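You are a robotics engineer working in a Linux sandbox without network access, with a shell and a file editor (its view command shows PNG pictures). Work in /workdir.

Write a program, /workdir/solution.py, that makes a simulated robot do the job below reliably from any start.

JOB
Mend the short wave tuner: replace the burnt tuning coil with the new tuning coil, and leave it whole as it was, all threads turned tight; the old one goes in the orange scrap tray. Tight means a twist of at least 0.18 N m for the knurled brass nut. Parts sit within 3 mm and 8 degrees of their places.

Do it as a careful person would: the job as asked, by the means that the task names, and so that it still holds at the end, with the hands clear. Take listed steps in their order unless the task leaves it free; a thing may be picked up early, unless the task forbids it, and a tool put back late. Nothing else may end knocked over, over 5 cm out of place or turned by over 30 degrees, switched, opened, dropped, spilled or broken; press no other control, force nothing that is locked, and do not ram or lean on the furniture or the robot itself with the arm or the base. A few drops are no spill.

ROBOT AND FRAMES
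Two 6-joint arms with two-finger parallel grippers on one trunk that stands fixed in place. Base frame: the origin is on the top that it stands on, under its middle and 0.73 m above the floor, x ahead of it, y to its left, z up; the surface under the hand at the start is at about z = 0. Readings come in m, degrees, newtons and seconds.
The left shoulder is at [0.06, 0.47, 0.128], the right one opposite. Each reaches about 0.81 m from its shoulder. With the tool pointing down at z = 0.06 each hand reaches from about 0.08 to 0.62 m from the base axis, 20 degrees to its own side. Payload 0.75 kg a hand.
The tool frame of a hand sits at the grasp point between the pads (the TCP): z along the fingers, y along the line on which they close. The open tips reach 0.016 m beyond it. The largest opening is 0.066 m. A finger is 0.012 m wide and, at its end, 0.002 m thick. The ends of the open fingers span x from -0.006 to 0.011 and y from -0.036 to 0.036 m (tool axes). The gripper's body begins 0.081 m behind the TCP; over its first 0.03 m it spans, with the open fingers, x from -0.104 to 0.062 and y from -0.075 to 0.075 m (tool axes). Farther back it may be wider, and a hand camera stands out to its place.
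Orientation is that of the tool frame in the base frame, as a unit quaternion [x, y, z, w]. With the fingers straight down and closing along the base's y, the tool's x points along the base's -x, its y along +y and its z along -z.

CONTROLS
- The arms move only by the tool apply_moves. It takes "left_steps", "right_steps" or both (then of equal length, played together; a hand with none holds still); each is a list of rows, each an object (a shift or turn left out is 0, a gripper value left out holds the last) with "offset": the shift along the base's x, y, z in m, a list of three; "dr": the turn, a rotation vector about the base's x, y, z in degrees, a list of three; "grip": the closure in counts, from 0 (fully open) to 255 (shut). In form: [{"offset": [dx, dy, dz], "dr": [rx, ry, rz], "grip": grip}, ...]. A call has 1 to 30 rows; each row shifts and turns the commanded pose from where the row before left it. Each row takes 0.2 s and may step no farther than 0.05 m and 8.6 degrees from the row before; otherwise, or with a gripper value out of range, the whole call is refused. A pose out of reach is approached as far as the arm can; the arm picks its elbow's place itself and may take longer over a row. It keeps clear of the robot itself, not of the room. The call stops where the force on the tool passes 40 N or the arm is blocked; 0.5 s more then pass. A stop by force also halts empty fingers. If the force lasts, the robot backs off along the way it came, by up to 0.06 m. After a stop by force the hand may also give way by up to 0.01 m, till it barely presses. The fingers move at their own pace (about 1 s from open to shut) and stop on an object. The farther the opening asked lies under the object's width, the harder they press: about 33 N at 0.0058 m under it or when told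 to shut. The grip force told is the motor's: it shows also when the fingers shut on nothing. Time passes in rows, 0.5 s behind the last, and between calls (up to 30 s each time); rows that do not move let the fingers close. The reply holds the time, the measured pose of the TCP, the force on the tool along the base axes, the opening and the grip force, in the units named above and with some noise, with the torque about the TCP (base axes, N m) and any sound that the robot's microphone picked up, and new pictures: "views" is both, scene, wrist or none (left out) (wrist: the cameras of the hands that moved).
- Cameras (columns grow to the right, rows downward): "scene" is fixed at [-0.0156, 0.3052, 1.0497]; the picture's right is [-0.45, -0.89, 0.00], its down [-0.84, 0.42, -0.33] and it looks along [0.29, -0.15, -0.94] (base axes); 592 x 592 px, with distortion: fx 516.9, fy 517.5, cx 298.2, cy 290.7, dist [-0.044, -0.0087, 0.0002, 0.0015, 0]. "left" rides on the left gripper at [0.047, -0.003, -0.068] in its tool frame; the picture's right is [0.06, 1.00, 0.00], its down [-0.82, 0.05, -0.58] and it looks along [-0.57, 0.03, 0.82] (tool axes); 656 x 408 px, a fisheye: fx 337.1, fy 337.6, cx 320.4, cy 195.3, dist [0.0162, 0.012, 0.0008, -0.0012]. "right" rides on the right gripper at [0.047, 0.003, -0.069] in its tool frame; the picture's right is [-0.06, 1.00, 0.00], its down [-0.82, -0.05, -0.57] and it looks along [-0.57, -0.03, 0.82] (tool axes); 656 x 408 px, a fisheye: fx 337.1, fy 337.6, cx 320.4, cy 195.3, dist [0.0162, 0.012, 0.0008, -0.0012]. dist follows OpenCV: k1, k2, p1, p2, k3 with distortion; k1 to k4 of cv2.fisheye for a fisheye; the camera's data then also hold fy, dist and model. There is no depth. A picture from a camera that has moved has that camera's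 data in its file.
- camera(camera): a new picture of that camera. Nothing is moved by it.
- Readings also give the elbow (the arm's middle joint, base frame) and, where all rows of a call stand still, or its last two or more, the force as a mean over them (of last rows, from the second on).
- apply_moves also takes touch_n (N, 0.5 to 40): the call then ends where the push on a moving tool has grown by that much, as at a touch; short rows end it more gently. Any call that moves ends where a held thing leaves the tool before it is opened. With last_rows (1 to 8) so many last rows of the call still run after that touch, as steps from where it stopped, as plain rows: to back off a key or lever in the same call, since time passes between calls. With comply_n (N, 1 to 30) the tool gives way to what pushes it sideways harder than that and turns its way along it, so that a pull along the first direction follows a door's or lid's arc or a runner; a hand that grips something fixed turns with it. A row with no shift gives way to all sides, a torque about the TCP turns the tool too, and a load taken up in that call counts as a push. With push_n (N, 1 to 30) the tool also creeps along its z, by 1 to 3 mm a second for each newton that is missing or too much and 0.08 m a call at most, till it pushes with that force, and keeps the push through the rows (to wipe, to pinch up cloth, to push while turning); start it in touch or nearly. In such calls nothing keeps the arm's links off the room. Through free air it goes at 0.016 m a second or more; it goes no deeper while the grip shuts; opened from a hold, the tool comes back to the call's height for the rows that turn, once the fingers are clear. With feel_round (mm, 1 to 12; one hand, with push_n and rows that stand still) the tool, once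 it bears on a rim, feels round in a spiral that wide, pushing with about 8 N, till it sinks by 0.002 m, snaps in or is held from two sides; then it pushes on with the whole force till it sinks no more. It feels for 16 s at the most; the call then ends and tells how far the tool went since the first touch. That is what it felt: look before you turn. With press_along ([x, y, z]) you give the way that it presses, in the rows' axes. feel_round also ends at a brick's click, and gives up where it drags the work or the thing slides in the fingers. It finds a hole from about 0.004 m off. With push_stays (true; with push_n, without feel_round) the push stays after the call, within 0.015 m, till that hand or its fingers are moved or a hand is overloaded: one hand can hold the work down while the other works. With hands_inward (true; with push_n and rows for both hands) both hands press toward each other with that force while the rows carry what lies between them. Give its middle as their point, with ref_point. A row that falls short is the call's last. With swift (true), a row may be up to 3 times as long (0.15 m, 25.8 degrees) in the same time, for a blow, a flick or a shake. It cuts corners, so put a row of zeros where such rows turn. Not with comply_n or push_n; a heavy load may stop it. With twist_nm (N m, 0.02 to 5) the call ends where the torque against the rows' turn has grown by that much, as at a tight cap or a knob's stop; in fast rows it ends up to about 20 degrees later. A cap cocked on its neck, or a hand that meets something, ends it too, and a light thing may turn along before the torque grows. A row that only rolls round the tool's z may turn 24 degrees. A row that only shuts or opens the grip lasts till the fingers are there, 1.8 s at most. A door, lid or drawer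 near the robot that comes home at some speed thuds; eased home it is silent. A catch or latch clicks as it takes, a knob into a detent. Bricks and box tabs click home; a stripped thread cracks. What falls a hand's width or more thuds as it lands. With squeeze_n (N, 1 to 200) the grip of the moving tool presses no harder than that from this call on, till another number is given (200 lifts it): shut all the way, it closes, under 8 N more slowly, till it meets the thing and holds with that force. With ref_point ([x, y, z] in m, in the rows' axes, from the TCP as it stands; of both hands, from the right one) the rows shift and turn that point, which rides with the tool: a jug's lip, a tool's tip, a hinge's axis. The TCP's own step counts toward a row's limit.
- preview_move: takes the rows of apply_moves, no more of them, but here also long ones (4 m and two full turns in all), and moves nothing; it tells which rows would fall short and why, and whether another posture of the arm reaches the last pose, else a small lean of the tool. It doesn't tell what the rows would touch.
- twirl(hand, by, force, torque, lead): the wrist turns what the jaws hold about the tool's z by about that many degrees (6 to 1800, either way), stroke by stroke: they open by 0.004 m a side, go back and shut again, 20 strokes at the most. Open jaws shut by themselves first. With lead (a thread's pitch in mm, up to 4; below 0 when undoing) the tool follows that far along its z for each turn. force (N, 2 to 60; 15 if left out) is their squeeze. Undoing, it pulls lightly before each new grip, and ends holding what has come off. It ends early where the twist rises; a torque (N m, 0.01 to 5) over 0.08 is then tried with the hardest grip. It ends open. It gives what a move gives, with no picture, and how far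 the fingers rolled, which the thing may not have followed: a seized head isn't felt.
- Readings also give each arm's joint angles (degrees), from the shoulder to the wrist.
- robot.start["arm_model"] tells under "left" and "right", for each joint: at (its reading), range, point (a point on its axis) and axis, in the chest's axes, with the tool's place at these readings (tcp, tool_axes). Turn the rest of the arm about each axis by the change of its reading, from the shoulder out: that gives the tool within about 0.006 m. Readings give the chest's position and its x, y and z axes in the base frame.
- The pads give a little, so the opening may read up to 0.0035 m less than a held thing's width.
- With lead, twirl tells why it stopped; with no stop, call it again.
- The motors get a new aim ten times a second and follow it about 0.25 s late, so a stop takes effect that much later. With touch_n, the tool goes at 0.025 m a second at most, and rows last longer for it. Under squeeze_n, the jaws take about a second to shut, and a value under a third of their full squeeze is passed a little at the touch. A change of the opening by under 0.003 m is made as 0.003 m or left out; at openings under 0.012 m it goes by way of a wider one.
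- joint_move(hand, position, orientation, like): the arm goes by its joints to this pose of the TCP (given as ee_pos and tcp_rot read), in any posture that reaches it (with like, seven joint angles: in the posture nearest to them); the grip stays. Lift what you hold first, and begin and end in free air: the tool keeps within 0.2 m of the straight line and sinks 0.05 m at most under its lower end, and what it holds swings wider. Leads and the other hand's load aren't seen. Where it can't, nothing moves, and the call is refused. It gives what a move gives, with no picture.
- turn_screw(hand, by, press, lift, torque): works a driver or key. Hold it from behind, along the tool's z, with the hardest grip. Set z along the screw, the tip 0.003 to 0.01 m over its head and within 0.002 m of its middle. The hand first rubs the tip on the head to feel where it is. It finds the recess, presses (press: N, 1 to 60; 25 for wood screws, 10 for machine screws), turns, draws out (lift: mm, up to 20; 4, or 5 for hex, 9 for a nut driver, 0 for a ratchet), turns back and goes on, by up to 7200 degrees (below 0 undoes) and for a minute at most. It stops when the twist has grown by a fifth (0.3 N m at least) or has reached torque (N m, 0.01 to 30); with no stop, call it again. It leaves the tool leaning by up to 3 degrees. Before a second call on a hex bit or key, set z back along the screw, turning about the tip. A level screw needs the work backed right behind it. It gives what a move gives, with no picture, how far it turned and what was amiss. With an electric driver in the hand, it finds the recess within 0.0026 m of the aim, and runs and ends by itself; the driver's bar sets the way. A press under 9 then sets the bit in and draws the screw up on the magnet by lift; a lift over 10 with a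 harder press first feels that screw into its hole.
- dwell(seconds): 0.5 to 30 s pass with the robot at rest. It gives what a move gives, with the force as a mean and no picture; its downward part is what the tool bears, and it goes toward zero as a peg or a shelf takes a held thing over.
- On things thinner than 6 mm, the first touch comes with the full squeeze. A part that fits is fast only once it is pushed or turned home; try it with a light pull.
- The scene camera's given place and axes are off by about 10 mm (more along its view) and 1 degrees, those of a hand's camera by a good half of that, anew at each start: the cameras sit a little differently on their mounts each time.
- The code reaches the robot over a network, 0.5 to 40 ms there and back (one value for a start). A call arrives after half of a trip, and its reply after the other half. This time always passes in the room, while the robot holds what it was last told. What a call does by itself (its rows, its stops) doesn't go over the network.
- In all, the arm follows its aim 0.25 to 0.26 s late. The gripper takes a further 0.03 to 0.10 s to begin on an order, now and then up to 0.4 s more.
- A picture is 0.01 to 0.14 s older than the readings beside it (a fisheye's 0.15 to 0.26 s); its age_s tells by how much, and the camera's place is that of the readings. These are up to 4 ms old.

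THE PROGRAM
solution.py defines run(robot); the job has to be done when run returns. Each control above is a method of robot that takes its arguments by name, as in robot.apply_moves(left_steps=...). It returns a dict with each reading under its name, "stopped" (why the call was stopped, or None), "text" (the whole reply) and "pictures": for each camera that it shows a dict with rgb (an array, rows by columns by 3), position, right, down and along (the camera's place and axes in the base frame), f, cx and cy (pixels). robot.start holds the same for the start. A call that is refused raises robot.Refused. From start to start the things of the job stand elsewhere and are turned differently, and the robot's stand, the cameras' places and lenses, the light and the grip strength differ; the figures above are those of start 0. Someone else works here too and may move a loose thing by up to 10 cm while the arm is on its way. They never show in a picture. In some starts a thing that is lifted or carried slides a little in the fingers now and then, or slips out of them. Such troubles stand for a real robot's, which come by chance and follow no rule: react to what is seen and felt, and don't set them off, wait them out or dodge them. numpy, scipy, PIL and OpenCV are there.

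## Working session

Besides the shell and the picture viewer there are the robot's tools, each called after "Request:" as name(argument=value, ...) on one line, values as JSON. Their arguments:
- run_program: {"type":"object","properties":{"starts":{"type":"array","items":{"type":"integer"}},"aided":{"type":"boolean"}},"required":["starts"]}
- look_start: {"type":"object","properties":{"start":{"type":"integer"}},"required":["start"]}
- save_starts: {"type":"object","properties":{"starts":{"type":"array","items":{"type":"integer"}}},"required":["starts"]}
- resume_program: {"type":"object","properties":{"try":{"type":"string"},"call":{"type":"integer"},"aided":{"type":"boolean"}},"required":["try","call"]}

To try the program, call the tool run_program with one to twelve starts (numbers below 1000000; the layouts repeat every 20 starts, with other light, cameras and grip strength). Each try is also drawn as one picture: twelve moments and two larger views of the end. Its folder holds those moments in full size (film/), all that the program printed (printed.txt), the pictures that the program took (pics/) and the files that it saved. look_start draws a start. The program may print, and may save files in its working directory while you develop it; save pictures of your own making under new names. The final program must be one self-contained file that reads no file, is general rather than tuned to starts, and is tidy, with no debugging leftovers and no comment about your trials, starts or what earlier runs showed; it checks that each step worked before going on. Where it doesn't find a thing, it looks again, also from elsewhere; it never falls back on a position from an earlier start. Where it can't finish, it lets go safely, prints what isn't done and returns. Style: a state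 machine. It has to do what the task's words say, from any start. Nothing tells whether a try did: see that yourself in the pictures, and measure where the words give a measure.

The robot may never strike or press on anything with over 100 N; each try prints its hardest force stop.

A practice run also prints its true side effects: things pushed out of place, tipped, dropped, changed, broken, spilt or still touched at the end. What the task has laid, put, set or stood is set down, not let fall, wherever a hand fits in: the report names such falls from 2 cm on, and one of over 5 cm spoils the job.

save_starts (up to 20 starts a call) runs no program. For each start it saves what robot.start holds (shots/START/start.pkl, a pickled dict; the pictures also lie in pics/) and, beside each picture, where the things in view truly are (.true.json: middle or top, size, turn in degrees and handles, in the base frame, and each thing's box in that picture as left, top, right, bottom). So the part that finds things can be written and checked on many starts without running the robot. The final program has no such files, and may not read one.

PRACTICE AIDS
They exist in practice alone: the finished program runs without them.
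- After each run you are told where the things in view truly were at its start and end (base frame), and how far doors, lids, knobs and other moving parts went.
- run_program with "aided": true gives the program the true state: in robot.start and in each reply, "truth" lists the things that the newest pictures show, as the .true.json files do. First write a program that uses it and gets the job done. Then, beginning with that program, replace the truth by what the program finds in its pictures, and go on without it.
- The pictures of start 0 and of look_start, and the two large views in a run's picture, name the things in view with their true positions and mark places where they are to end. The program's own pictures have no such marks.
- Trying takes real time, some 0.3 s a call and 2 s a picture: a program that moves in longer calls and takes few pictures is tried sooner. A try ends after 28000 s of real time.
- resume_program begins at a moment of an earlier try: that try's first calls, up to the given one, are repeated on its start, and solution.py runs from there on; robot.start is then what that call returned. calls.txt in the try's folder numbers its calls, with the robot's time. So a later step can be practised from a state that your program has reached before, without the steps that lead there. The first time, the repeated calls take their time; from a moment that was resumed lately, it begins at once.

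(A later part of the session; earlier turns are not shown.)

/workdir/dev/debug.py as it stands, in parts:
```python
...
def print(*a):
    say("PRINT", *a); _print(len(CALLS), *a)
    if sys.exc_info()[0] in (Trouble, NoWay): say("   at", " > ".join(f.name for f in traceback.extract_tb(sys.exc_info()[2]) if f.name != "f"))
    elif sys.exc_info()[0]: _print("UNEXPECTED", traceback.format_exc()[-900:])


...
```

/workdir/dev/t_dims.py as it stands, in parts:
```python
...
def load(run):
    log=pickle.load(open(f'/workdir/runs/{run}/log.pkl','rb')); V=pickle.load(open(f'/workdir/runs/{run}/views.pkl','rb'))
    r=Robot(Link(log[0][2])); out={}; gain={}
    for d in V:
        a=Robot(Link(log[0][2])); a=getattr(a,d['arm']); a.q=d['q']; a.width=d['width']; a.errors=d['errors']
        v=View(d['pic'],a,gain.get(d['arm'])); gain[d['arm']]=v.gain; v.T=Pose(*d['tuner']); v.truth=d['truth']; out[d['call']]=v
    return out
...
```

Request:
run_program(starts=[1020,1021,1022,1023,1024,1025,1026,1027,1028,1029])

```text
start 1020: the program ran to its end; ended at 1027 s after 883 calls; force stops 0; side effects: none; picture: runs/047_start1020/film.png
truly, at the start (base frame, m): screening can middle [0.345, 0.06, 0.092], turned -90.0 degrees; new tuning coil middle [0.284, 0.272, 0.026], turned -174.0 degrees; knurled brass nut middle [0.345, 0.06, 0.134], turned -90.0 degrees; orange scrap tray top [0.345, -0.18, 0.014], turned -90.0 degrees; tuner case middle [0.345, 0.1, 0.076], turned -90.0 degrees; orange scrap tray middle [0.345, -0.18, 0.025], turned -90.0 degrees; tuner repair board middle [0.365, 0.1, 0.01], turned -90.0 degrees; blue antistatic t-shirt middle [0.635, -0.018, 0.049], its own corners (two of the hem, then the upper outer ends) [[0.543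, -0.026, 0.01], [0.645, 0.002, 0.007], [0.554, -0.146, 0.017], [0.567, 0.042, 0.006]], the middle of its top edge [0.743, -0.049, 0.01], 12% lying open; tuner leaflet middle [0.645, 0.328, 0.133], turned -90.0 degrees; washing basket middle [0.643, -0.04, 0.06], turned -90.0 degrees; yellow measuring lead middle [0.462, -0.372, 0.002]
truly, at the end (base frame, m): screening can middle [0.344, 0.06, 0.092], turned -90.0 degrees; knurled brass nut middle [0.344, 0.06, 0.134], turned -64.0 degrees; burnt tuning coil middle [0.346, -0.164, 0.03], turned -1.0 degrees; orange scrap tray top [0.345, -0.18, 0.014], turned -90.0 degrees; blue measuring lead middle [0.461, -0.425, 0.002]; yellow measuring lead middle [0.462, -0.372, 0.002]; orange scrap tray middle [0.345, -0.18, 0.025], turned -90.0 degrees; black measuring lead middle [0.461, 0.572, 0.002]; tuner case middle [0.345, 0.1, 0.076], turned -90.0 degrees; red measuring lead middle [0.461, 0.625, 0.002]; blue test plug middle [0.592, -0.411, 0.007], turned -90.0 degrees; yellow test plug middle [0.592, -0.386, 0.007], turned -90.0 degrees; blue test plug middle [0.592, -0.439, 0.007], turned -90.0 degrees; yellow test plug middle [0.592, -0.358, 0.007], turned -90.0 degrees; tuner repair board middle [0.365, 0.1, 0.01], turned -90.0 degrees; tuner leaflet middle [0.645, 0.328, 0.133], turned -90.0 degrees
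After 6.1 turns the nut took 0.32 N m, and 0.34 in a new grip.
The tuner is mended.

start 1021: the program ran to its end; ended at 941 s after 826 calls; force stops 0; side effects: none; picture: runs/047_start1021/film.png
truly, at the start (base frame, m): screening can middle [0.345, 0.06, 0.092], turned -90.0 degrees; new tuning coil middle [0.339, 0.415, 0.026], turned -175.0 degrees; knurled brass nut middle [0.345, 0.06, 0.134], turned -90.0 degrees; orange scrap tray top [0.345, -0.18, 0.014], turned -90.0 degrees; tuner case middle [0.345, 0.1, 0.076], turned -90.0 degrees; tuner repair board middle [0.365, 0.1, 0.01], turned -90.0 degrees; tuner leaflet middle [0.645, 0.328, 0.133], turned -90.0 degrees; blue measuring lead middle [0.461, -0.425, 0.002]; yellow measuring lead middle [0.462, -0.372, 0.002]; orange scrap tray middle [0.345, -0.18, 0.025], turned -90.0 degrees; blue test plug middle [0.592, -0.439, 0.007], turned -90.0 degrees; blue test plug middle [0.592, -0.411, 0.007], turned -90.0 degrees; yellow test plug middle [0.592, -0.386, 0.007], turned -90.0 degrees; black measuring lead middle [0.461, 0.572, 0.002]; yellow test plug middle [0.592, -0.358, 0.007], turned -90.0 degrees
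truly, at the end (base frame, m): screening can middle [0.344, 0.06, 0.092], turned -91.0 degrees; knurled brass nut middle [0.345, 0.059, 0.134], turned -88.0 degrees; burnt tuning coil middle [0.343, -0.179, 0.03], turned -179.0 degrees; orange scrap tray top [0.345, -0.18, 0.014], turned -90.0 degrees; blue measuring lead middle [0.461, -0.425, 0.002]; yellow measuring lead middle [0.462, -0.372, 0.002]; orange scrap tray middle [0.345, -0.18, 0.025], turned -90.0 degrees; black measuring lead middle [0.461, 0.572, 0.002]; tuner case middle [0.345, 0.099, 0.076], turned -90.0 degrees; red measuring lead middle [0.461, 0.625, 0.002]; tuner repair board middle [0.365, 0.1, 0.01], turned -90.0 degrees; blue test plug middle [0.592, -0.411, 0.007], turned -90.0 degrees; yellow test plug middle [0.592, -0.386, 0.007], turned -90.0 degrees; blue test plug middle [0.592, -0.439, 0.007], turned -90.0 degrees; yellow test plug middle [0.592, -0.358, 0.007], turned -90.0 degrees; tuner leaflet middle [0.645, 0.328, 0.133], turned -90.0 degrees
After 6.1 turns the nut took 0.29 N m, and 0.33 in a new grip.
The tuner is mended.

start 1022: the program ran to its end; ended at 948 s after 805 calls; force stops 0; side effects: none; picture: runs/047_start1022/film.png
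truly, at the start (base frame, m): screening can middle [0.345, -0.04, 0.092], turned -90.0 degrees; new tuning coil middle [0.265, 0.208, 0.026], turned 176.0 degrees; knurled brass nut middle [0.345, -0.04, 0.134], turned -90.0 degrees; orange scrap tray top [0.345, -0.28, 0.014], turned -90.0 degrees; tuner case middle [0.345, 0.0, 0.076], turned -90.0 degrees; orange scrap tray middle [0.345, -0.28, 0.025], turned -90.0 degrees; tuner repair board middle [0.365, 0.0, 0.01], turned -90.0 degrees; tuner leaflet middle [0.645, 0.228, 0.133], turned -90.0 degrees; blue antistatic t-shirt middle [0.635, -0.118, 0.049], its own corners (two of the hem, then the upper outer ends) [[0.543, -0.126, 0.01], [0.645, -0.098, 0.007], [0.554, -0.246, 0.017], [0.567, -0.058, 0.006]], the middle of its top edge [0.743, -0.149, 0.01], 12% lying open; washing basket middle [0.643, -0.14, 0.06], turned -90.0 degrees; yellow measuring lead middle [0.462, -0.472, 0.002]
truly, at the end (base frame, m): screening can middle [0.342, -0.044, 0.092], turned -92.0 degrees; new tuning coil middle [0.342, -0.044, 0.088], turned 86.0 degrees; knurled brass nut middle [0.342, -0.044, 0.134], turned -110.0 degrees; burnt tuning coil middle [0.338, -0.283, 0.03], turned -1.0 degrees; orange scrap tray top [0.345, -0.281, 0.014], turned -90.0 degrees; orange scrap tray middle [0.345, -0.281, 0.025], turned -90.0 degrees; black measuring lead middle [0.461, 0.472, 0.002]; yellow measuring lead middle [0.462, -0.472, 0.002]; red measuring lead middle [0.461, 0.525, 0.002]; blue measuring lead middle [0.461, -0.525, 0.002]; yellow test plug middle [0.592, -0.458, 0.007], turned -90.0 degrees; black test plug middle [0.592, 0.458, 0.007], turned -90.0 degrees; yellow test plug middle [0.592, -0.486,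 0.007], turned -90.0 degrees; black test plug middle [0.592, 0.486, 0.007], turned -90.0 degrees; blue test plug middle [0.592, -0.511, 0.007], turned -90.0 degrees; red test plug middle [0.592, 0.511, 0.007], turned -90.0 degrees
After 6.1 turns the nut took 0.31 N m, and 0.32 in a new grip.
The tuner is mended.

start 1023: the program ran to its end; ended at 916 s after 786 calls; force stops 0; side effects: none; picture: runs/047_start1023/film.png
truly, at the start (base frame, m): screening can middle [0.345, -0.04, 0.092], turned -90.0 degrees; new tuning coil middle [0.256, 0.197, 0.026], turned -177.0 degrees; knurled brass nut middle [0.345, -0.04, 0.134], turned -90.0 degrees; orange scrap tray top [0.345, -0.28, 0.014], turned -90.0 degrees; tuner case middle [0.345, 0.0, 0.076], turned -90.0 degrees; tuner repair board middle [0.365, 0.0, 0.01], turned -90.0 degrees; orange scrap tray middle [0.345, -0.28, 0.025], turned -90.0 degrees; tuner leaflet middle [0.645, 0.228, 0.133], turned -90.0 degrees; blue antistatic t-shirt middle [0.635, -0.118, 0.049], its own corners (two of the hem, then the upper outer ends) [[0.543, -0.126, 0.01], [0.645, -0.098, 0.007], [0.554, -0.246, 0.017], [0.567, -0.058, 0.006]], the middle of its top edge [0.743, -0.149, 0.01], 12% lying open
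truly, at the end (base frame, m): screening can middle [0.345, -0.041, 0.092], turned -90.0 degrees; new tuning coil middle [0.344, -0.041, 0.088], turned 89.0 degrees; knurled brass nut middle [0.344, -0.041, 0.134], turned -124.0 degrees; burnt tuning coil middle [0.346, -0.28, 0.03], turned 180.0 degrees; orange scrap tray top [0.345, -0.28, 0.014], turned -90.0 degrees; orange scrap tray middle [0.345, -0.28, 0.025], turned -90.0 degrees; black measuring lead middle [0.461, 0.472, 0.002]; yellow measuring lead middle [0.462, -0.472, 0.002]; red measuring lead middle [0.461, 0.525, 0.002]; blue measuring lead middle [0.461, -0.525, 0.002]; black test plug middle [0.592, 0.458, 0.007], turned -90.0 degrees; yellow test plug middle [0.592, -0.458, 0.007], turned -90.0 degrees; black test plug middle [0.592, 0.486, 0.007], turned -90.0 degrees; yellow test plug middle [0.592, -0.486, 0.007], turned -90.0 degrees; red test plug middle [0.592, 0.511, 0.007], turned -90.0 degrees; blue test plug middle [0.592, -0.511, 0.007], turned -90.0 degrees
After 6.2 turns the nut took 0.35 N m, and 0.43 in a new grip.
The tuner is mended.

start 1024: the program ran to its end; ended at 973 s after 837 calls; force stops 0; side effects: none; picture: runs/047_start1024/film.png
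truly, at the start (base frame, m): screening can middle [0.345, 0.06, 0.092], turned -90.0 degrees; new tuning coil middle [0.27, 0.275, 0.026], turned 177.0 degrees; knurled brass nut middle [0.345, 0.06, 0.134], turned -90.0 degrees; orange scrap tray top [0.345, -0.18, 0.014], turned -90.0 degrees; orange scrap tray middle [0.345, -0.18, 0.025], turned -90.0 degrees; tuner case middle [0.345, 0.1, 0.076], turned -90.0 degrees; tuner repair board middle [0.365, 0.1, 0.01], turned -90.0 degrees; blue antistatic t-shirt middle [0.635, -0.018, 0.049], its own corners (two of the hem, then the upper outer ends) [[0.543, -0.026, 0.01], [0.645, 0.002, 0.007], [0.554, -0.146, 0.017], [0.567, 0.042, 0.006]], the middle of its top edge [0.743, -0.049, 0.01], 12% lying open; tuner leaflet middle [0.645, 0.328, 0.133], turned -90.0 degrees; washing basket middle [0.643, -0.04, 0.06], turned -90.0 degrees; yellow measuring lead middle [0.462, -0.372, 0.002]
truly, at the end (base frame, m): screening can middle [0.344, 0.06, 0.092], turned -90.0 degrees; knurled brass nut middle [0.345, 0.06, 0.134], turned -113.0 degrees; burnt tuning coil middle [0.346, -0.181, 0.03], turned 0.0 degrees; orange scrap tray top [0.345, -0.18, 0.014], turned -90.0 degrees; blue measuring lead middle [0.461, -0.425, 0.002]; yellow measuring lead middle [0.462, -0.372, 0.002]; orange scrap tray middle [0.345, -0.18, 0.025], turned -90.0 degrees; black measuring lead middle [0.461, 0.572, 0.002]; tuner case middle [0.345, 0.1, 0.076], turned -90.0 degrees; red measuring lead middle [0.461, 0.625, 0.002]; tuner repair board middle [0.365, 0.1, 0.01], turned -90.0 degrees; blue test plug middle [0.592, -0.411, 0.007], turned -90.0 degrees; yellow test plug middle [0.592, -0.386, 0.007], turned -90.0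 degrees; blue test plug middle [0.592, -0.439, 0.007], turned -90.0 degrees; yellow test plug middle [0.592, -0.358, 0.007], turned -90.0 degrees; tuner leaflet middle [0.645, 0.328, 0.133], turned -90.0 degrees
After 6.1 turns the nut took 0.31 N m, and 0.40 in a new grip.
The tuner is mended.

start 1025: the program ran to its end; ended at 975 s after 847 calls; force stops 0; side effects: none; picture: runs/047_start1025/film.png
truly, at the start (base frame, m): screening can middle [0.345, -0.09, 0.092], turned -90.0 degrees; new tuning coil middle [0.346, 0.277, 0.026], turned -175.0 degrees; knurled brass nut middle [0.345, -0.09, 0.134], turned -90.0 degrees; orange scrap tray top [0.345, -0.33, 0.014], turned -90.0 degrees; orange scrap tray middle [0.345, -0.33, 0.025], turned -90.0 degrees; tuner case middle [0.345, -0.05, 0.076], turned -90.0 degrees; tuner repair board middle [0.365, -0.05, 0.01], turned -90.0 degrees; tuner leaflet middle [0.645, 0.178, 0.133], turned -90.0 degrees; blue antistatic t-shirt middle [0.635, -0.168, 0.049], its own corners (two of the hem, then the upper outer ends) [[0.543, -0.176, 0.01], [0.645, -0.148, 0.007], [0.554, -0.296, 0.017], [0.567, -0.108, 0.006]], the middle of its top edge [0.743, -0.199, 0.01], 12% lying open; washing basket middle [0.643, -0.19, 0.06], turned -90.0 degrees; yellow measuring lead middle [0.462, -0.522, 0.002]; black measuring lead middle [0.461, 0.422, 0.002]; blue measuring lead middle [0.461, -0.575, 0.002]; yellow test plug middle [0.592, -0.508, 0.007], turned -90.0 degrees
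truly, at the end (base frame, m): screening can middle [0.345, -0.091, 0.092], turned -94.0 degrees; new tuning coil middle [0.345, -0.091, 0.088], turned 91.0 degrees; knurled brass nut middle [0.345, -0.091, 0.134], turned -72.0 degrees; burnt tuning coil middle [0.334, -0.326, 0.03], turned 180.0 degrees; orange scrap tray top [0.345, -0.33, 0.014], turned -90.0 degrees; orange scrap tray middle [0.345, -0.33, 0.025], turned -90.0 degrees; black measuring lead middle [0.461, 0.422, 0.002]; red measuring lead middle [0.461, 0.475, 0.002]; yellow measuring lead middle [0.462, -0.522, 0.002]; blue measuring lead middle [0.461, -0.575, 0.002]; black test plug middle [0.592, 0.408, 0.007], turned -90.0 degrees; black test plug middle [0.592, 0.436, 0.007], turned -90.0 degrees; red test plug middle [0.592, 0.461, 0.007], turned -90.0 degrees; red test plug middle [0.592, 0.489, 0.007], turned -90.0 degrees; yellow test plug middle [0.592, -0.508, 0.007], turned -90.0 degrees; yellow test plug middle [0.592, -0.536, 0.007], turned -90.0 degrees
After 6.1 turns the nut took 0.29 N m, and 0.33 in a new grip.
The tuner is mended.

start 1026: the program ran to its end; ended at 991 s after 856 calls; force stops 0; side effects: none; picture: runs/047_start1026/film.png
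truly, at the start (base frame, m): screening can middle [0.345, -0.04, 0.092], turned -90.0 degrees; new tuning coil middle [0.384, 0.223, 0.026], turned 7.0 degrees; knurled brass nut middle [0.345, -0.04, 0.134], turned -90.0 degrees; orange scrap tray top [0.345, -0.28, 0.014], turned -90.0 degrees; tuner case middle [0.345, 0.0, 0.076], turned -90.0 degrees; orange scrap tray middle [0.345, -0.28, 0.025], turned -90.0 degrees; tuner repair board middle [0.365, 0.0, 0.01], turned -90.0 degrees; tuner leaflet middle [0.645, 0.228, 0.133], turned -90.0 degrees; blue antistatic t-shirt middle [0.635, -0.118, 0.049], its own corners (two of the hem, then the upper outer ends) [[0.543, -0.126, 0.01], [0.645, -0.098, 0.007], [0.554, -0.246, 0.017], [0.567, -0.058, 0.006]], the middle of its top edge [0.743, -0.149, 0.01], 12% lying open; washing basket middle [0.643, -0.14, 0.06], turned -90.0 degrees; yellow measuring lead middle [0.462, -0.472, 0.002]
truly, at the end (base frame, m): screening can middle [0.345, -0.04, 0.092], turned -91.0 degrees; new tuning coil middle [0.345, -0.04, 0.088], turned 89.0 degrees; knurled brass nut middle [0.345, -0.04, 0.134], turned -117.0 degrees; burnt tuning coil middle [0.341, -0.285, 0.03], turned 0.0 degrees; orange scrap tray top [0.345, -0.28, 0.014], turned -90.0 degrees; orange scrap tray middle [0.345, -0.28, 0.025], turned -90.0 degrees; black measuring lead middle [0.461, 0.472, 0.002]; yellow measuring lead middle [0.462, -0.472, 0.002]; red measuring lead middle [0.461, 0.525, 0.002]; blue measuring lead middle [0.461, -0.525, 0.002]; yellow test plug middle [0.592, -0.458, 0.007], turned -90.0 degrees; black test plug middle [0.592, 0.486, 0.007], turned -90.0 degrees; yellow test plug middle [0.592, -0.486, 0.007],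 turned -90.0 degrees; red test plug middle [0.592, 0.511, 0.007], turned -90.0 degrees; blue test plug middle [0.592, -0.511, 0.007], turned -90.0 degrees; red test plug middle [0.592, 0.539, 0.007], turned -90.0 degrees
Trouble in putting the can back: the can is not where it was
After 6.2 turns the nut took 0.30 N m, and 0.37 in a new grip.
The tuner is mended.

start 1027: the program ran to its end; ended at 932 s after 810 calls; force stops 0; side effects: none; picture: runs/047_start1027/film.png
truly, at the start (base frame, m): screening can middle [0.345, 0.01, 0.092], turned -90.0 degrees; new tuning coil middle [0.346, 0.378, 0.026], turned 179.0 degrees; knurled brass nut middle [0.345, 0.01, 0.134], turned -90.0 degrees; orange scrap tray top [0.345, -0.23, 0.014], turned -90.0 degrees; tuner case middle [0.345, 0.05, 0.076], turned -90.0 degrees; orange scrap tray middle [0.345, -0.23, 0.025], turned -90.0 degrees; tuner repair board middle [0.365, 0.05, 0.01], turned -90.0 degrees; blue antistatic t-shirt middle [0.635, -0.068, 0.049], its own corners (two of the hem, then the upper outer ends) [[0.543, -0.076, 0.01], [0.645, -0.048, 0.007], [0.554, -0.196, 0.017], [0.567, -0.008, 0.006]], the middle of its top edge [0.743, -0.099, 0.01], 12% lying open; tuner leaflet middle [0.645, 0.278, 0.133], turned -90.0 degrees; washing basket middle [0.643, -0.09, 0.06], turned -90.0 degrees; yellow measuring lead middle [0.462, -0.422, 0.002]
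truly, at the end (base frame, m): screening can middle [0.344, 0.009, 0.092], turned -90.0 degrees; knurled brass nut middle [0.345, 0.009, 0.134], turned -94.0 degrees; burnt tuning coil middle [0.347, -0.232, 0.03], turned -180.0 degrees; orange scrap tray top [0.345, -0.231, 0.014], turned -90.0 degrees; orange scrap tray middle [0.345, -0.231, 0.025], turned -90.0 degrees; yellow measuring lead middle [0.462, -0.422, 0.002]; blue measuring lead middle [0.461, -0.475, 0.002]; black measuring lead middle [0.461, 0.522, 0.002]; red measuring lead middle [0.461, 0.575, 0.002]; yellow test plug middle [0.592, -0.408, 0.007], turned -90.0 degrees; yellow test plug middle [0.592, -0.436, 0.007], turned -90.0 degrees; blue test plug middle [0.592, -0.461, 0.007], turned -90.0 degrees; black test plug middle [0.592, 0.508, 0.007], turned -90.0 degrees; blue test plug middle [0.592, -0.489, 0.007], turned -90.0 degrees; tuner case middle [0.345, 0.049, 0.076], turned -90.0 degrees; black test plug middle [0.592, 0.536, 0.007], turned -90.0 degrees
After 6.2 turns the nut took 0.29 N m, and 0.30 in a new grip.
The tuner is mended.

start 1028: the program ran to its end; ended at 1088 s after 925 calls; force stops 0; side effects: none; picture: runs/047_start1028/film.png
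truly, at the start (base frame, m): screening can middle [0.345, 0.06, 0.092], turned -90.0 degrees; new tuning coil middle [0.306, 0.268, 0.026], turned 177.0 degrees; knurled brass nut middle [0.345, 0.06, 0.134], turned -90.0 degrees; orange scrap tray top [0.345, -0.18, 0.014], turned -90.0 degrees; tuner case middle [0.345, 0.1, 0.076], turned -90.0 degrees; orange scrap tray middle [0.345, -0.18, 0.025], turned -90.0 degrees; tuner repair board middle [0.365, 0.1, 0.01], turned -90.0 degrees; tuner leaflet middle [0.645, 0.328, 0.133], turned -90.0 degrees; blue antistatic t-shirt middle [0.635, -0.018, 0.049], its own corners (two of the hem, then the upper outer ends) [[0.543, -0.026, 0.01], [0.645, 0.002, 0.007], [0.554, -0.146, 0.017], [0.567, 0.042, 0.006]], the middle of its top edge [0.743, -0.049, 0.01], 12% lying open; washing basket middle [0.643, -0.04, 0.06], turned -90.0 degrees; black measuring lead middle [0.461, 0.572, 0.002]
truly, at the end (base frame, m): screening can middle [0.344, 0.059, 0.092], turned -89.0 degrees; knurled brass nut middle [0.344, 0.059, 0.134], turned -49.0 degrees; burnt tuning coil middle [0.344, -0.18, 0.03], turned -1.0 degrees; orange scrap tray top [0.345, -0.181, 0.014], turned -90.0 degrees; blue measuring lead middle [0.461, -0.425, 0.002]; yellow measuring lead middle [0.462, -0.372, 0.002]; orange scrap tray middle [0.345, -0.181, 0.025], turned -90.0 degrees; black measuring lead middle [0.461, 0.572, 0.002]; tuner case middle [0.344, 0.099, 0.076], turned -90.0 degrees; red measuring lead middle [0.461, 0.625, 0.002]; blue test plug middle [0.592, -0.411, 0.007], turned -90.0 degrees; tuner repair board middle [0.365, 0.099, 0.01], turned -90.0 degrees; yellow test plug middle [0.592, -0.386, 0.007], turned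 -90.0 degrees; blue test plug middle [0.592, -0.439, 0.007], turned -90.0 degrees; yellow test plug middle [0.592, -0.358, 0.007], turned -90.0 degrees; tuner leaflet middle [0.645, 0.328, 0.133], turned -90.0 degrees
After 6.1 turns the nut took 0.31 N m, and 0.32 in a new grip.
The tuner is mended.

start 1029: the program ran to its end; ended at 1049 s after 881 calls; force stops 0; side effects: none; picture: runs/047_start1029/film.png
truly, at the start (base frame, m): screening can middle [0.345, -0.04, 0.092], turned -90.0 degrees; new tuning coil middle [0.389, 0.214, 0.026], turned 176.0 degrees; knurled brass nut middle [0.345, -0.04, 0.134], turned -90.0 degrees; orange scrap tray top [0.345, -0.28, 0.014], turned -90.0 degrees; tuner case middle [0.345, 0.0, 0.076], turned -90.0 degrees; tuner repair board middle [0.365, 0.0, 0.01], turned -90.0 degrees; orange scrap tray middle [0.345, -0.28, 0.025], turned -90.0 degrees; blue antistatic t-shirt middle [0.635, -0.118, 0.049], its own corners (two of the hem, then the upper outer ends) [[0.543, -0.126, 0.01], [0.645, -0.098, 0.007], [0.554, -0.246, 0.017], [0.567, -0.058, 0.006]], the middle of its top edge [0.743, -0.149, 0.01], 12% lying open; washing basket middle [0.643, -0.14, 0.06], turned -90.0 degrees; tuner leaflet middle [0.645, 0.228, 0.133], turned -90.0 degrees
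truly, at the end (base frame, m): screening can middle [0.345, -0.041, 0.092], turned -92.0 degrees; new tuning coil middle [0.344, -0.041, 0.088], turned 89.0 degrees; knurled brass nut middle [0.344, -0.041, 0.134], turned -120.0 degrees; burnt tuning coil middle [0.336, -0.282, 0.03], turned 0.0 degrees; orange scrap tray top [0.344, -0.281, 0.014], turned -90.0 degrees; orange scrap tray middle [0.344, -0.281, 0.025], turned -90.0 degrees; black measuring lead middle [0.461, 0.472, 0.002]; yellow measuring lead middle [0.462, -0.472, 0.002]; red measuring lead middle [0.461, 0.525, 0.002]; blue measuring lead middle [0.461, -0.525, 0.002]; black test plug middle [0.592, 0.458, 0.007], turned -90.0 degrees; yellow test plug middle [0.592, -0.458, 0.007], turned -90.0 degrees; black test plug middle [0.592, 0.486, 0.007], turned -90.0 degrees; yellow test plug middle [0.592, -0.486, 0.007], turned -90.0 degrees; red test plug middle [0.592, 0.511, 0.007], turned -90.0 degrees; blue test plug middle [0.592, -0.511, 0.007], turned -90.0 degrees
Trouble in putting the can back: the can is not where it was
Trouble in putting the can back: the right hand did not get where it had to go
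After 6.1 turns the nut took 0.29 N m, and 0.29 in a new grip.
The tuner is mended.
```

```bash
cd /workdir; python3 dev/t_ends.py 047; ls runs/047_start1029; cat runs/047_start1029/printed.txt; grep -v "apply_moves$\|dwell$\|camera$" runs/047_start1029/calls.txt | head; ls runs/047_start1029/pics | grep png | tr '\n' ' '; sed -n '/def follow/,/^    def [a-z]*(/p' dev/p2_arm.py | head -50
```

```text
calls.txt
film
film.png
pics
printed.txt
solution.py
Trouble in putting the can back: the can is not where it was
Trouble in putting the can back: the right hand did not get where it had to go
After 6.1 turns the nut took 0.29 N m, and 0.29 in a new grip.
The tuner is mended.
374 552.3 s joint_move
000_left.png 000_right.png 000_scene.png 001_left.png 002_right.png 007_left.png 010_left.png 014_left.png 019_right.png 022_right.png 026_right.png 030_right.png 035_left.png 040_right.png 045_right.png 054_right.png 063_right.png 078_right.png 087_right.png 096_right.png 109_right.png 126_right.png 143_right.png 164_right.png 167_right.png 178_right.png 182_right.png 185_right.png 196_right.png 199_right.png 209_right.png 212_right.png 227_left.png 248_right.png 251_right.png 255_right.png 271_right.png 276_right.png 289_right.png 294_left.png 298_left.png 313_left.png 318_left.png 322_left.png 330_left.png 344_right.png 347_right.png 351_right.png 358_right.png 380_right.png 383_right.png 387_right.png 390_right.png 393_right.png 396_right.png 400_right.png 403_right.png 414_right.png 421_right.png 429_right.png 432_right.png 445_right.png 448_right.png 452_right.png 459_right.png 470_right.png 474_right.png 478_right.png 489_right.png 492_right.png 496_right.png 526_right.png 540_right.png 549_right.png 553_right.png 563_right.png 610_right.png 653_right.png 697_right.png 741_right.png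 751_right.png 795_right.png 841_right.png 849_right.png 894_right.png 921_right.png 937_right.png     def follow(self, arm, path, pace=0.03, free=True):
        """Goes through the postures of `path`, at about `pace` metres a row."""
        slack, aims = arm.slack, [arm.aim]
        for last, q in zip([arm.q] + list(path), path):
            way = np.sign(q - last) * (np.abs(q - last) > 0.02 * DEG)
            slack = np.where(way, way * arm.band, np.clip(slack, -arm.band / 2, arm.band / 2))
            aims.append(q + arm.droop(q) + arm.bias + slack)
        aims = np.array(aims)
        poses = [arm.chain(q)[0] for q in aims]
        changes = np.array([b.change_from(a) for a, b in zip(poses, poses[1:])])
        costs = np.max([norm(changes[:, :3]) / pace, norm(changes[:, 3:]) / min(7 * DEG, 5 * pace),
                        np.abs(np.diff(aims, axis=0)).max(1) / (7 * DEG)], axis=0)
        marks = np.r_[0, np.cumsum(costs + 1e-9)]
        speeds = np.r_[0.5, np.ones(int(np.ceil(marks[-1]))), 0.4]
        stops = np.cumsum(speeds) / speeds.sum() * marks[-1]
        done = self.command(arm, np.transpose([np.interp(stops, marks, column) for column in aims.T]))
        if done and free:
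            arm.learn(way)
        return done

    def go(self, arm, goal, pace=0.02, free=True):
```

View /tmp/ends.png

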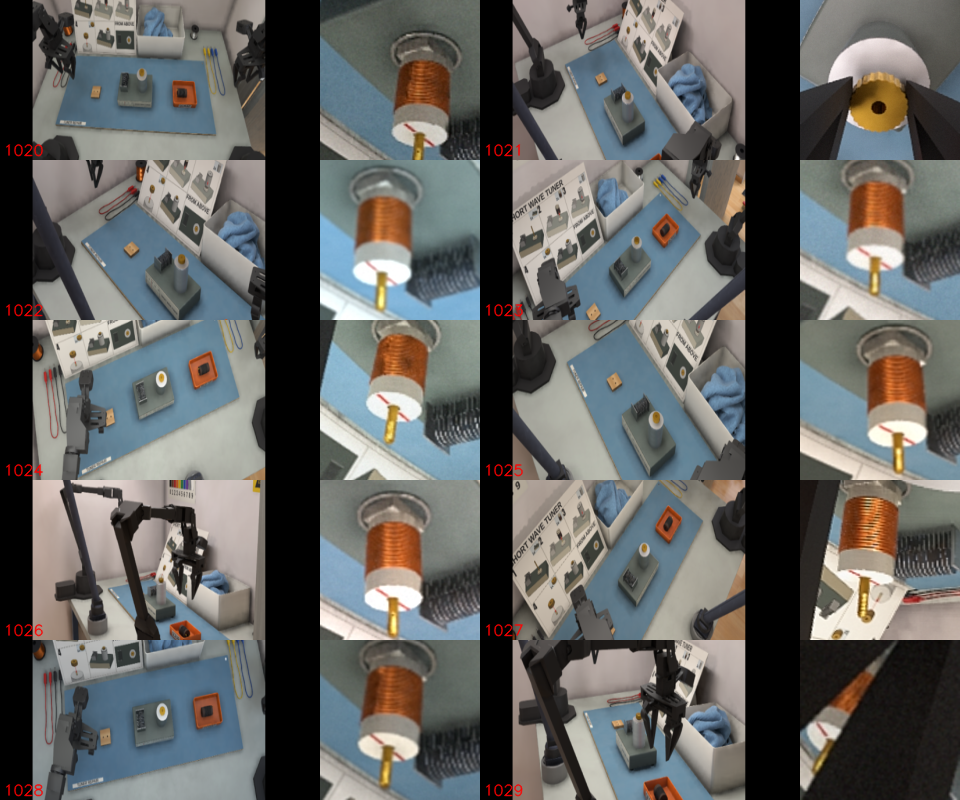

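```bash
cd /workdir; sed -n 372,408p runs/047_start1029/calls.txt | tr '\n' ';'; echo; sed -n '/def command/,/def follow/p' dev/p2_arm.py; python3 - <<'E'
import cv2,numpy as np,glob,json
ims=[]
for n in ('380','383','387','390','393','396','400','403'):
    p=f'runs/047_start1029/pics/{n}_right.png'; im=cv2.imread(p)[::-1,::-1].copy(); j=json.load(open(p[:-4]+'.json'))
    print(n,np.round(j['position'],3),np.round(j['along'],2))
    cv2.putText(im,'1029 '+n,(5,20),0,.7,(0,0,255),2); ims.append(cv2.resize(im,None,fx=.72,fy=.72))
ps=sorted(glob.glob('runs/047_start1021/pics/*_[lr]*.png'),key=lambda p:int(p.split('/')[-1].split('_')[0]))
print([p.split('/')[-1][:-4] for p in ps][36:62])
for p in [p for p in ps if 330<int(p.split('/')[-1].split('_')[0])<400][:8]:
    im=cv2.imread(p)[::-1,::-1].copy(); cv2.putText(im,'1021 '+p.split('/')[-1][:3],(5,20),0,.7,(0,0,255),2); ims.append(cv2.resize(im,None,fx=.72,fy=.72))
while len(ims)%4: ims.append(0*ims[0])
cv2.imwrite('/tmp/g.png',np.vstack([np.hstack(ims[i:i+4]) for i in range(0,len(ims),4)]))
E
```

```text
372 547.1 s apply_moves;373 551.6 s apply_moves;374 552.3 s joint_move;375 553.5 s dwell;376 553.5 s camera;377 556.4 s apply_moves;378 557.5 s apply_moves;379 558.5 s apply_moves;380 559.4 s apply_moves;381 561.2 s apply_moves;382 562.7 s apply_moves;383 563.9 s dwell;384 563.9 s camera;385 566.2 s apply_moves;386 567.3 s dwell;387 567.3 s camera;388 569.2 s apply_moves;389 570.3 s apply_moves;390 571.5 s apply_moves;391 572.6 s apply_moves;392 573.8 s apply_moves;393 575.3 s apply_moves;394 576.5 s apply_moves;395 577.6 s apply_moves;396 578.8 s apply_moves;397 580.5 s apply_moves;398 581.6 s dwell;399 581.7 s camera;400 585.7 s apply_moves;401 586.8 s dwell;402 586.8 s camera;403 588.9 s apply_moves;404 591.3 s apply_moves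;405 592.4 s dwell;406 592.4 s camera;407 594.0 s apply_moves;408 595.3 s apply_moves;
    def command(self, arm, aims):
        """Plays one row for each commanded posture; tells whether all of them ran."""
        poses = [arm.chain(q)[0] for q in [arm.aim] + list(aims)]
        rows = [b.change_from(a) for a, b in zip(poses, poses[1:])]
        steps = [{"offset": row[:3].tolist(), "dr": (row[3:] / DEG).tolist()} for row in rows]
        replies = (self.call("apply_moves", **{arm.name + "_steps": steps[first:first + 30]})
                   for first in range(0, len(steps), 30))
        done = not any(reply["stopped"] or "out of reach" in reply["text"] for reply in replies)
        arm.aim = aims[-1] if done else arm.q + 0.7 * arm.droop(arm.q)
        arm.knows_aim &= done
        arm.check_hold()
        return done

    def reset_aim(self, arm):
        """Makes the commanded pose exactly what it is taken to be, which a stop leaves in doubt."""
        pose, arm.knows_aim = arm.chain(arm.aim)[0], True
        self.call("joint_move", hand=arm.name, position=pose.p.tolist(), like=np.insert(arm.aim / DEG, 2, 0).tolist(),
                  orientation=Rotation.from_matrix(pose.R).as_quat().tolist())

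    def bend_elbow(self, arm):
        """Draws in a stretched arm by its joints; led along a line, its elbow might bend the wrong way."""
        q = arm.q + (45 * DEG - arm.q[2]) * np.array([0, -0.55, 1, 0, -0.45, 0])
        arm.aim = q + arm.droop(q)
        self.reset_aim(arm)

    def shift_aim(self, arm, change, rows):
        return self.command(arm, np.linspace(arm.aim, arm.aim + change, rows + 1)[1:])

    def follow(self, arm, path, pace=0.03, free=True):
380 [ 0.213 -0.23   0.233] [ 0.33  0.42 -0.84]
383 [ 0.225 -0.212  0.182] [ 0.31  0.44 -0.84]
387 [ 0.216 -0.228  0.234] [ 0.33  0.42 -0.84]
390 [ 0.271 -0.255  0.294] [-0.09  0.51 -0.85]
393 [ 0.175 -0.224  0.305] [ 0.28  0.47 -0.84]
396 [ 0.272 -0.208  0.302] [ 0.39  0.37 -0.84]
400 [ 0.097 -0.234  0.304] [ 0.13  0.53 -0.84]
403 [ 0.233 -0.282  0.182] [ 0.41  0.35 -0.84]
['267_right', '280_right', '284_left', '289_left', '298_left', '301_left', '306_left', '316_left', '329_left', '332_left', '336_left', '346_left', '363_left', '367_left', '377_left', '380_left', '384_left', '396_left', '406_left', '410_left', '414_left', '423_left', '426_left', '430_left', '472_left', '482_left']
```

View /tmp/g.png

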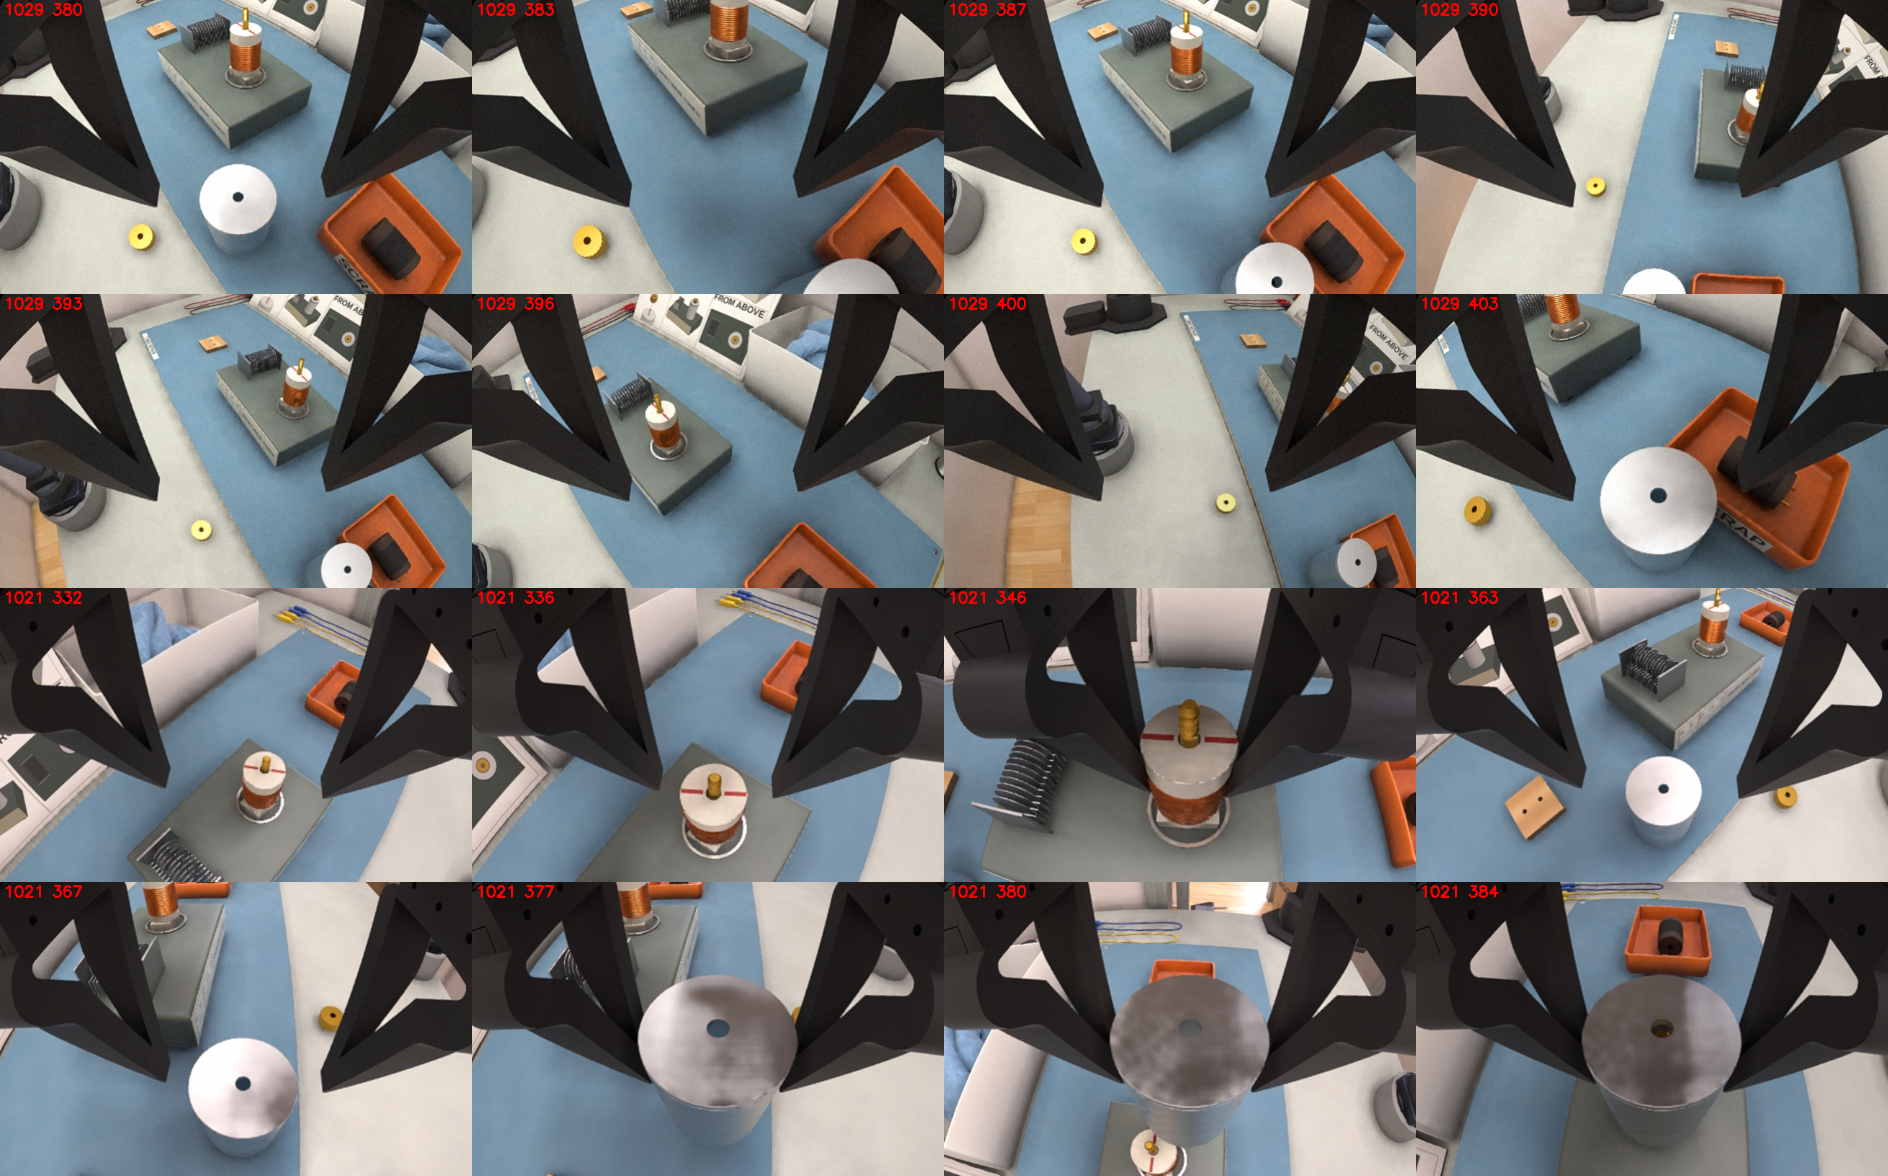

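```bash
cd /workdir; python3 - <<'E'
import glob,json,numpy as np,cv2
d='runs/047_start1029'
calls=[l.split() for l in open(d+'/calls.txt') if l[0].isdigit()]
cams=[c for c in calls if c[-1]=='camera']
ps=sorted([p for p in glob.glob(d+'/pics/*_[lr]*.png') if '/000_' not in p],key=lambda p:int(p.split('/')[-1].split('_')[0]))
print(len(cams),len(ps)); ims=[]
for c,p in zip(cams,ps):
    if 340<int(c[0])<410:
        j=json.load(open(p[:-4]+'.json')); print(c[:2],p.split('/')[-1],np.round(j['position'],3),np.round(j['along'],2))
print(';'.join(' '.join(c[:2]+c[3:]) for c in calls[350:377]))
E
ls runs/047_start1029/film
```

```text
84 84
['344', '505.4'] 387_right.png [ 0.216 -0.228  0.234] [ 0.33  0.42 -0.84]
['347', '510.6'] 390_right.png [ 0.271 -0.255  0.294] [-0.09  0.51 -0.85]
['350', '515.1'] 393_right.png [ 0.175 -0.224  0.305] [ 0.28  0.47 -0.84]
['353', '519.1'] 396_right.png [ 0.272 -0.208  0.302] [ 0.39  0.37 -0.84]
['356', '523.4'] 400_right.png [ 0.097 -0.234  0.304] [ 0.13  0.53 -0.84]
['359', '528.0'] 403_right.png [ 0.233 -0.282  0.182] [ 0.41  0.35 -0.84]
['370', '541.2'] 414_right.png [ 0.229 -0.285  0.181] [ 0.43  0.36 -0.83]
['376', '553.5'] 421_right.png [ 0.213 -0.2    0.175] [ 0.45  0.35 -0.82]
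['384', '563.9'] 429_right.png [ 0.215 -0.23   0.232] [ 0.35  0.42 -0.84]
['387', '567.3'] 432_right.png [ 0.236 -0.218  0.178] [ 0.19  0.51 -0.84]
['399', '581.7'] 445_right.png [ 0.239 -0.218  0.184] [ 0.2   0.5  -0.84]
['402', '586.8'] 448_right.png [ 0.298 -0.061  0.283] [ 0.21  0.5  -0.84]
['406', '592.4'] 452_right.png [ 0.335 -0.086  0.205] [ 0.2   0.5  -0.84]
351 518.0 apply_moves;352 519.1 dwell;353 519.1 camera;354 522.2 apply_moves;355 523.4 dwell;356 523.4 camera;357 526.9 apply_moves;358 528.0 dwell;359 528.0 camera;360 529.9 apply_moves;361 531.0 apply_moves;362 532.2 apply_moves;363 533.3 apply_moves;364 534.5 apply_moves;365 536.0 apply_moves;366 537.2 apply_moves;367 538.3 apply_moves;368 540.1 apply_moves;369 541.2 dwell;370 541.2 camera;371 545.5 apply_moves;372 547.1 apply_moves;373 551.6 apply_moves;374 552.3 joint_move;375 553.5 dwell;376 553.5 camera;377 556.4 apply_moves
00_0s.png
01_43s.png
02_81s.png
03_120s.png
04_173s.png
05_239s.png
06_380s.png
07_522s.png
08_683s.png
09_799s.png
10_932s.png
11_1049s.png
```

```bash
cd /workdir; python3 - <<'E'
import cv2,numpy as np
ims=[]
for n in ('403','414','421','429','432','445'):
    im=cv2.imread(f'runs/047_start1029/pics/{n}_right.png')[::-1,::-1].copy()
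    cv2.putText(im,n,(5,20),0,.7,(0,0,255),2); ims.append(im)
cv2.imwrite('/tmp/g.png',np.vstack([np.hstack(ims[i:i+3]) for i in range(0,len(ims),3)]))
E
sed -n '/def check_hold/,/^    def /p;/def spans/,/^    def /p' dev/p2_arm.py; sed -n '/def feel/,$p' dev/p2_arm.py | head -60
```

```text
    def spans(self, part):
        return abs(self.width - 2 * part.radius + 1 * MM) < 4 * MM

    def check_hold(self):
    def check_hold(self):
        if self.held and not self.spans(self.held.part):
            raise Trouble(f"the {self.held.part.name} has left the fingers")

    def read(self, reply):
    def feel(self, arm, rise, point=np.zeros(3)):
        """Lightly raises or lowers the tool's `point`; tells whether nothing held it back.

        Only the shoulder moves, so that no sticking joint can send the point astray.
        """
        way, goal, moved = np.sign(rise), (arm.tool @ point)[2] + rise, np.inf
        for _ in range(8 + int(abs(rise) / (2 * MM))):
            tool, joints, axes = arm.true_chain(arm.q)
            left = way * (goal - (tool @ point)[2])
            rate = way * arm.jacobian(tool @ point, joints, axes)[2, SHOULDER]
            lead = np.sign(rate) * arm.slack[SHOULDER] - arm.band[SHOULDER]
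            if left < 0.7 * MM:
                return True
            if moved < 0.7 * MM and not -LIGHT_PULL < arm.upthrust < LIGHT_PUSH and way * arm.upthrust < 0:
                break
            step = min(left + 0.5 * MM, 2 * MM) / rate + np.sign(rate) * max(0, -lead) * 0.7
            if not self.shift_aim(arm, np.eye(6)[SHOULDER] * step, 3):
                break
            moved = way * (arm.tool @ point - tool @ point)[2]
        return False

    def roll(self, arm, angle, step=20 * DEG):
        """Turns the tool clockwise about its own axis, by the last joint alone."""
        return self.shift_aim(arm, np.eye(6)[5] * arm.clockwise * angle, int(abs(angle) / step) + 1)
```

View /tmp/g.png

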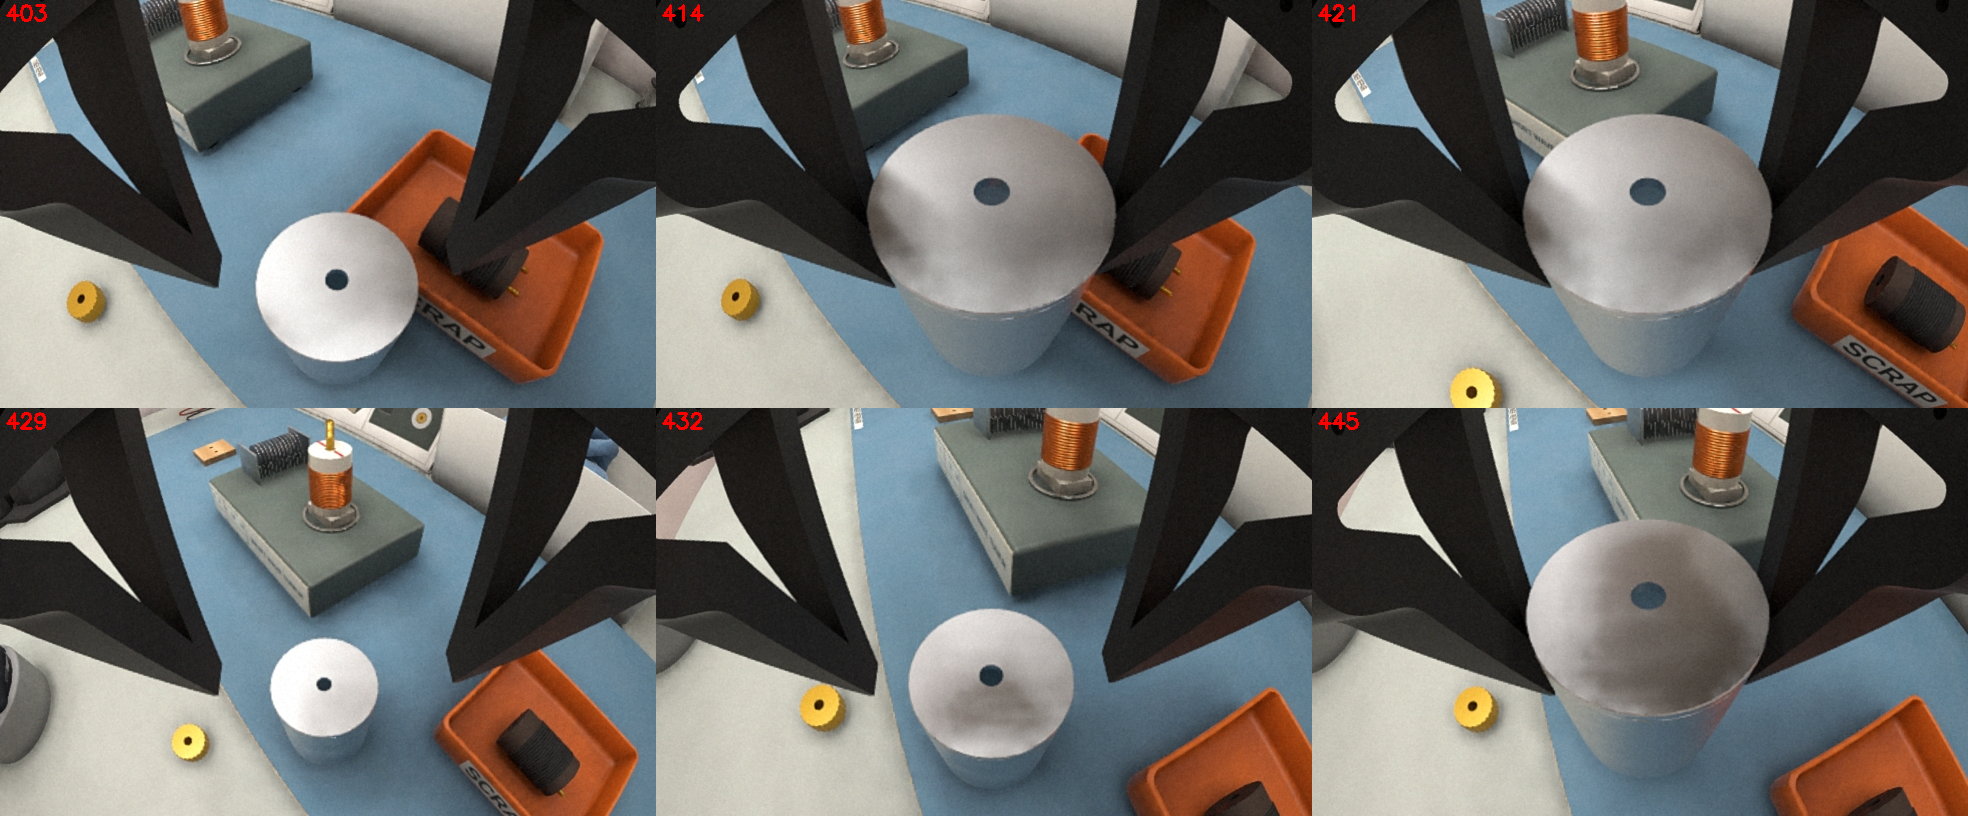

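```bash
cd /workdir; cat > solution.py <<'E'
def run(robot):
    print(robot.start["stopped"]); print(robot.start["text"][:1500])
E
```

```text
(no output)
```

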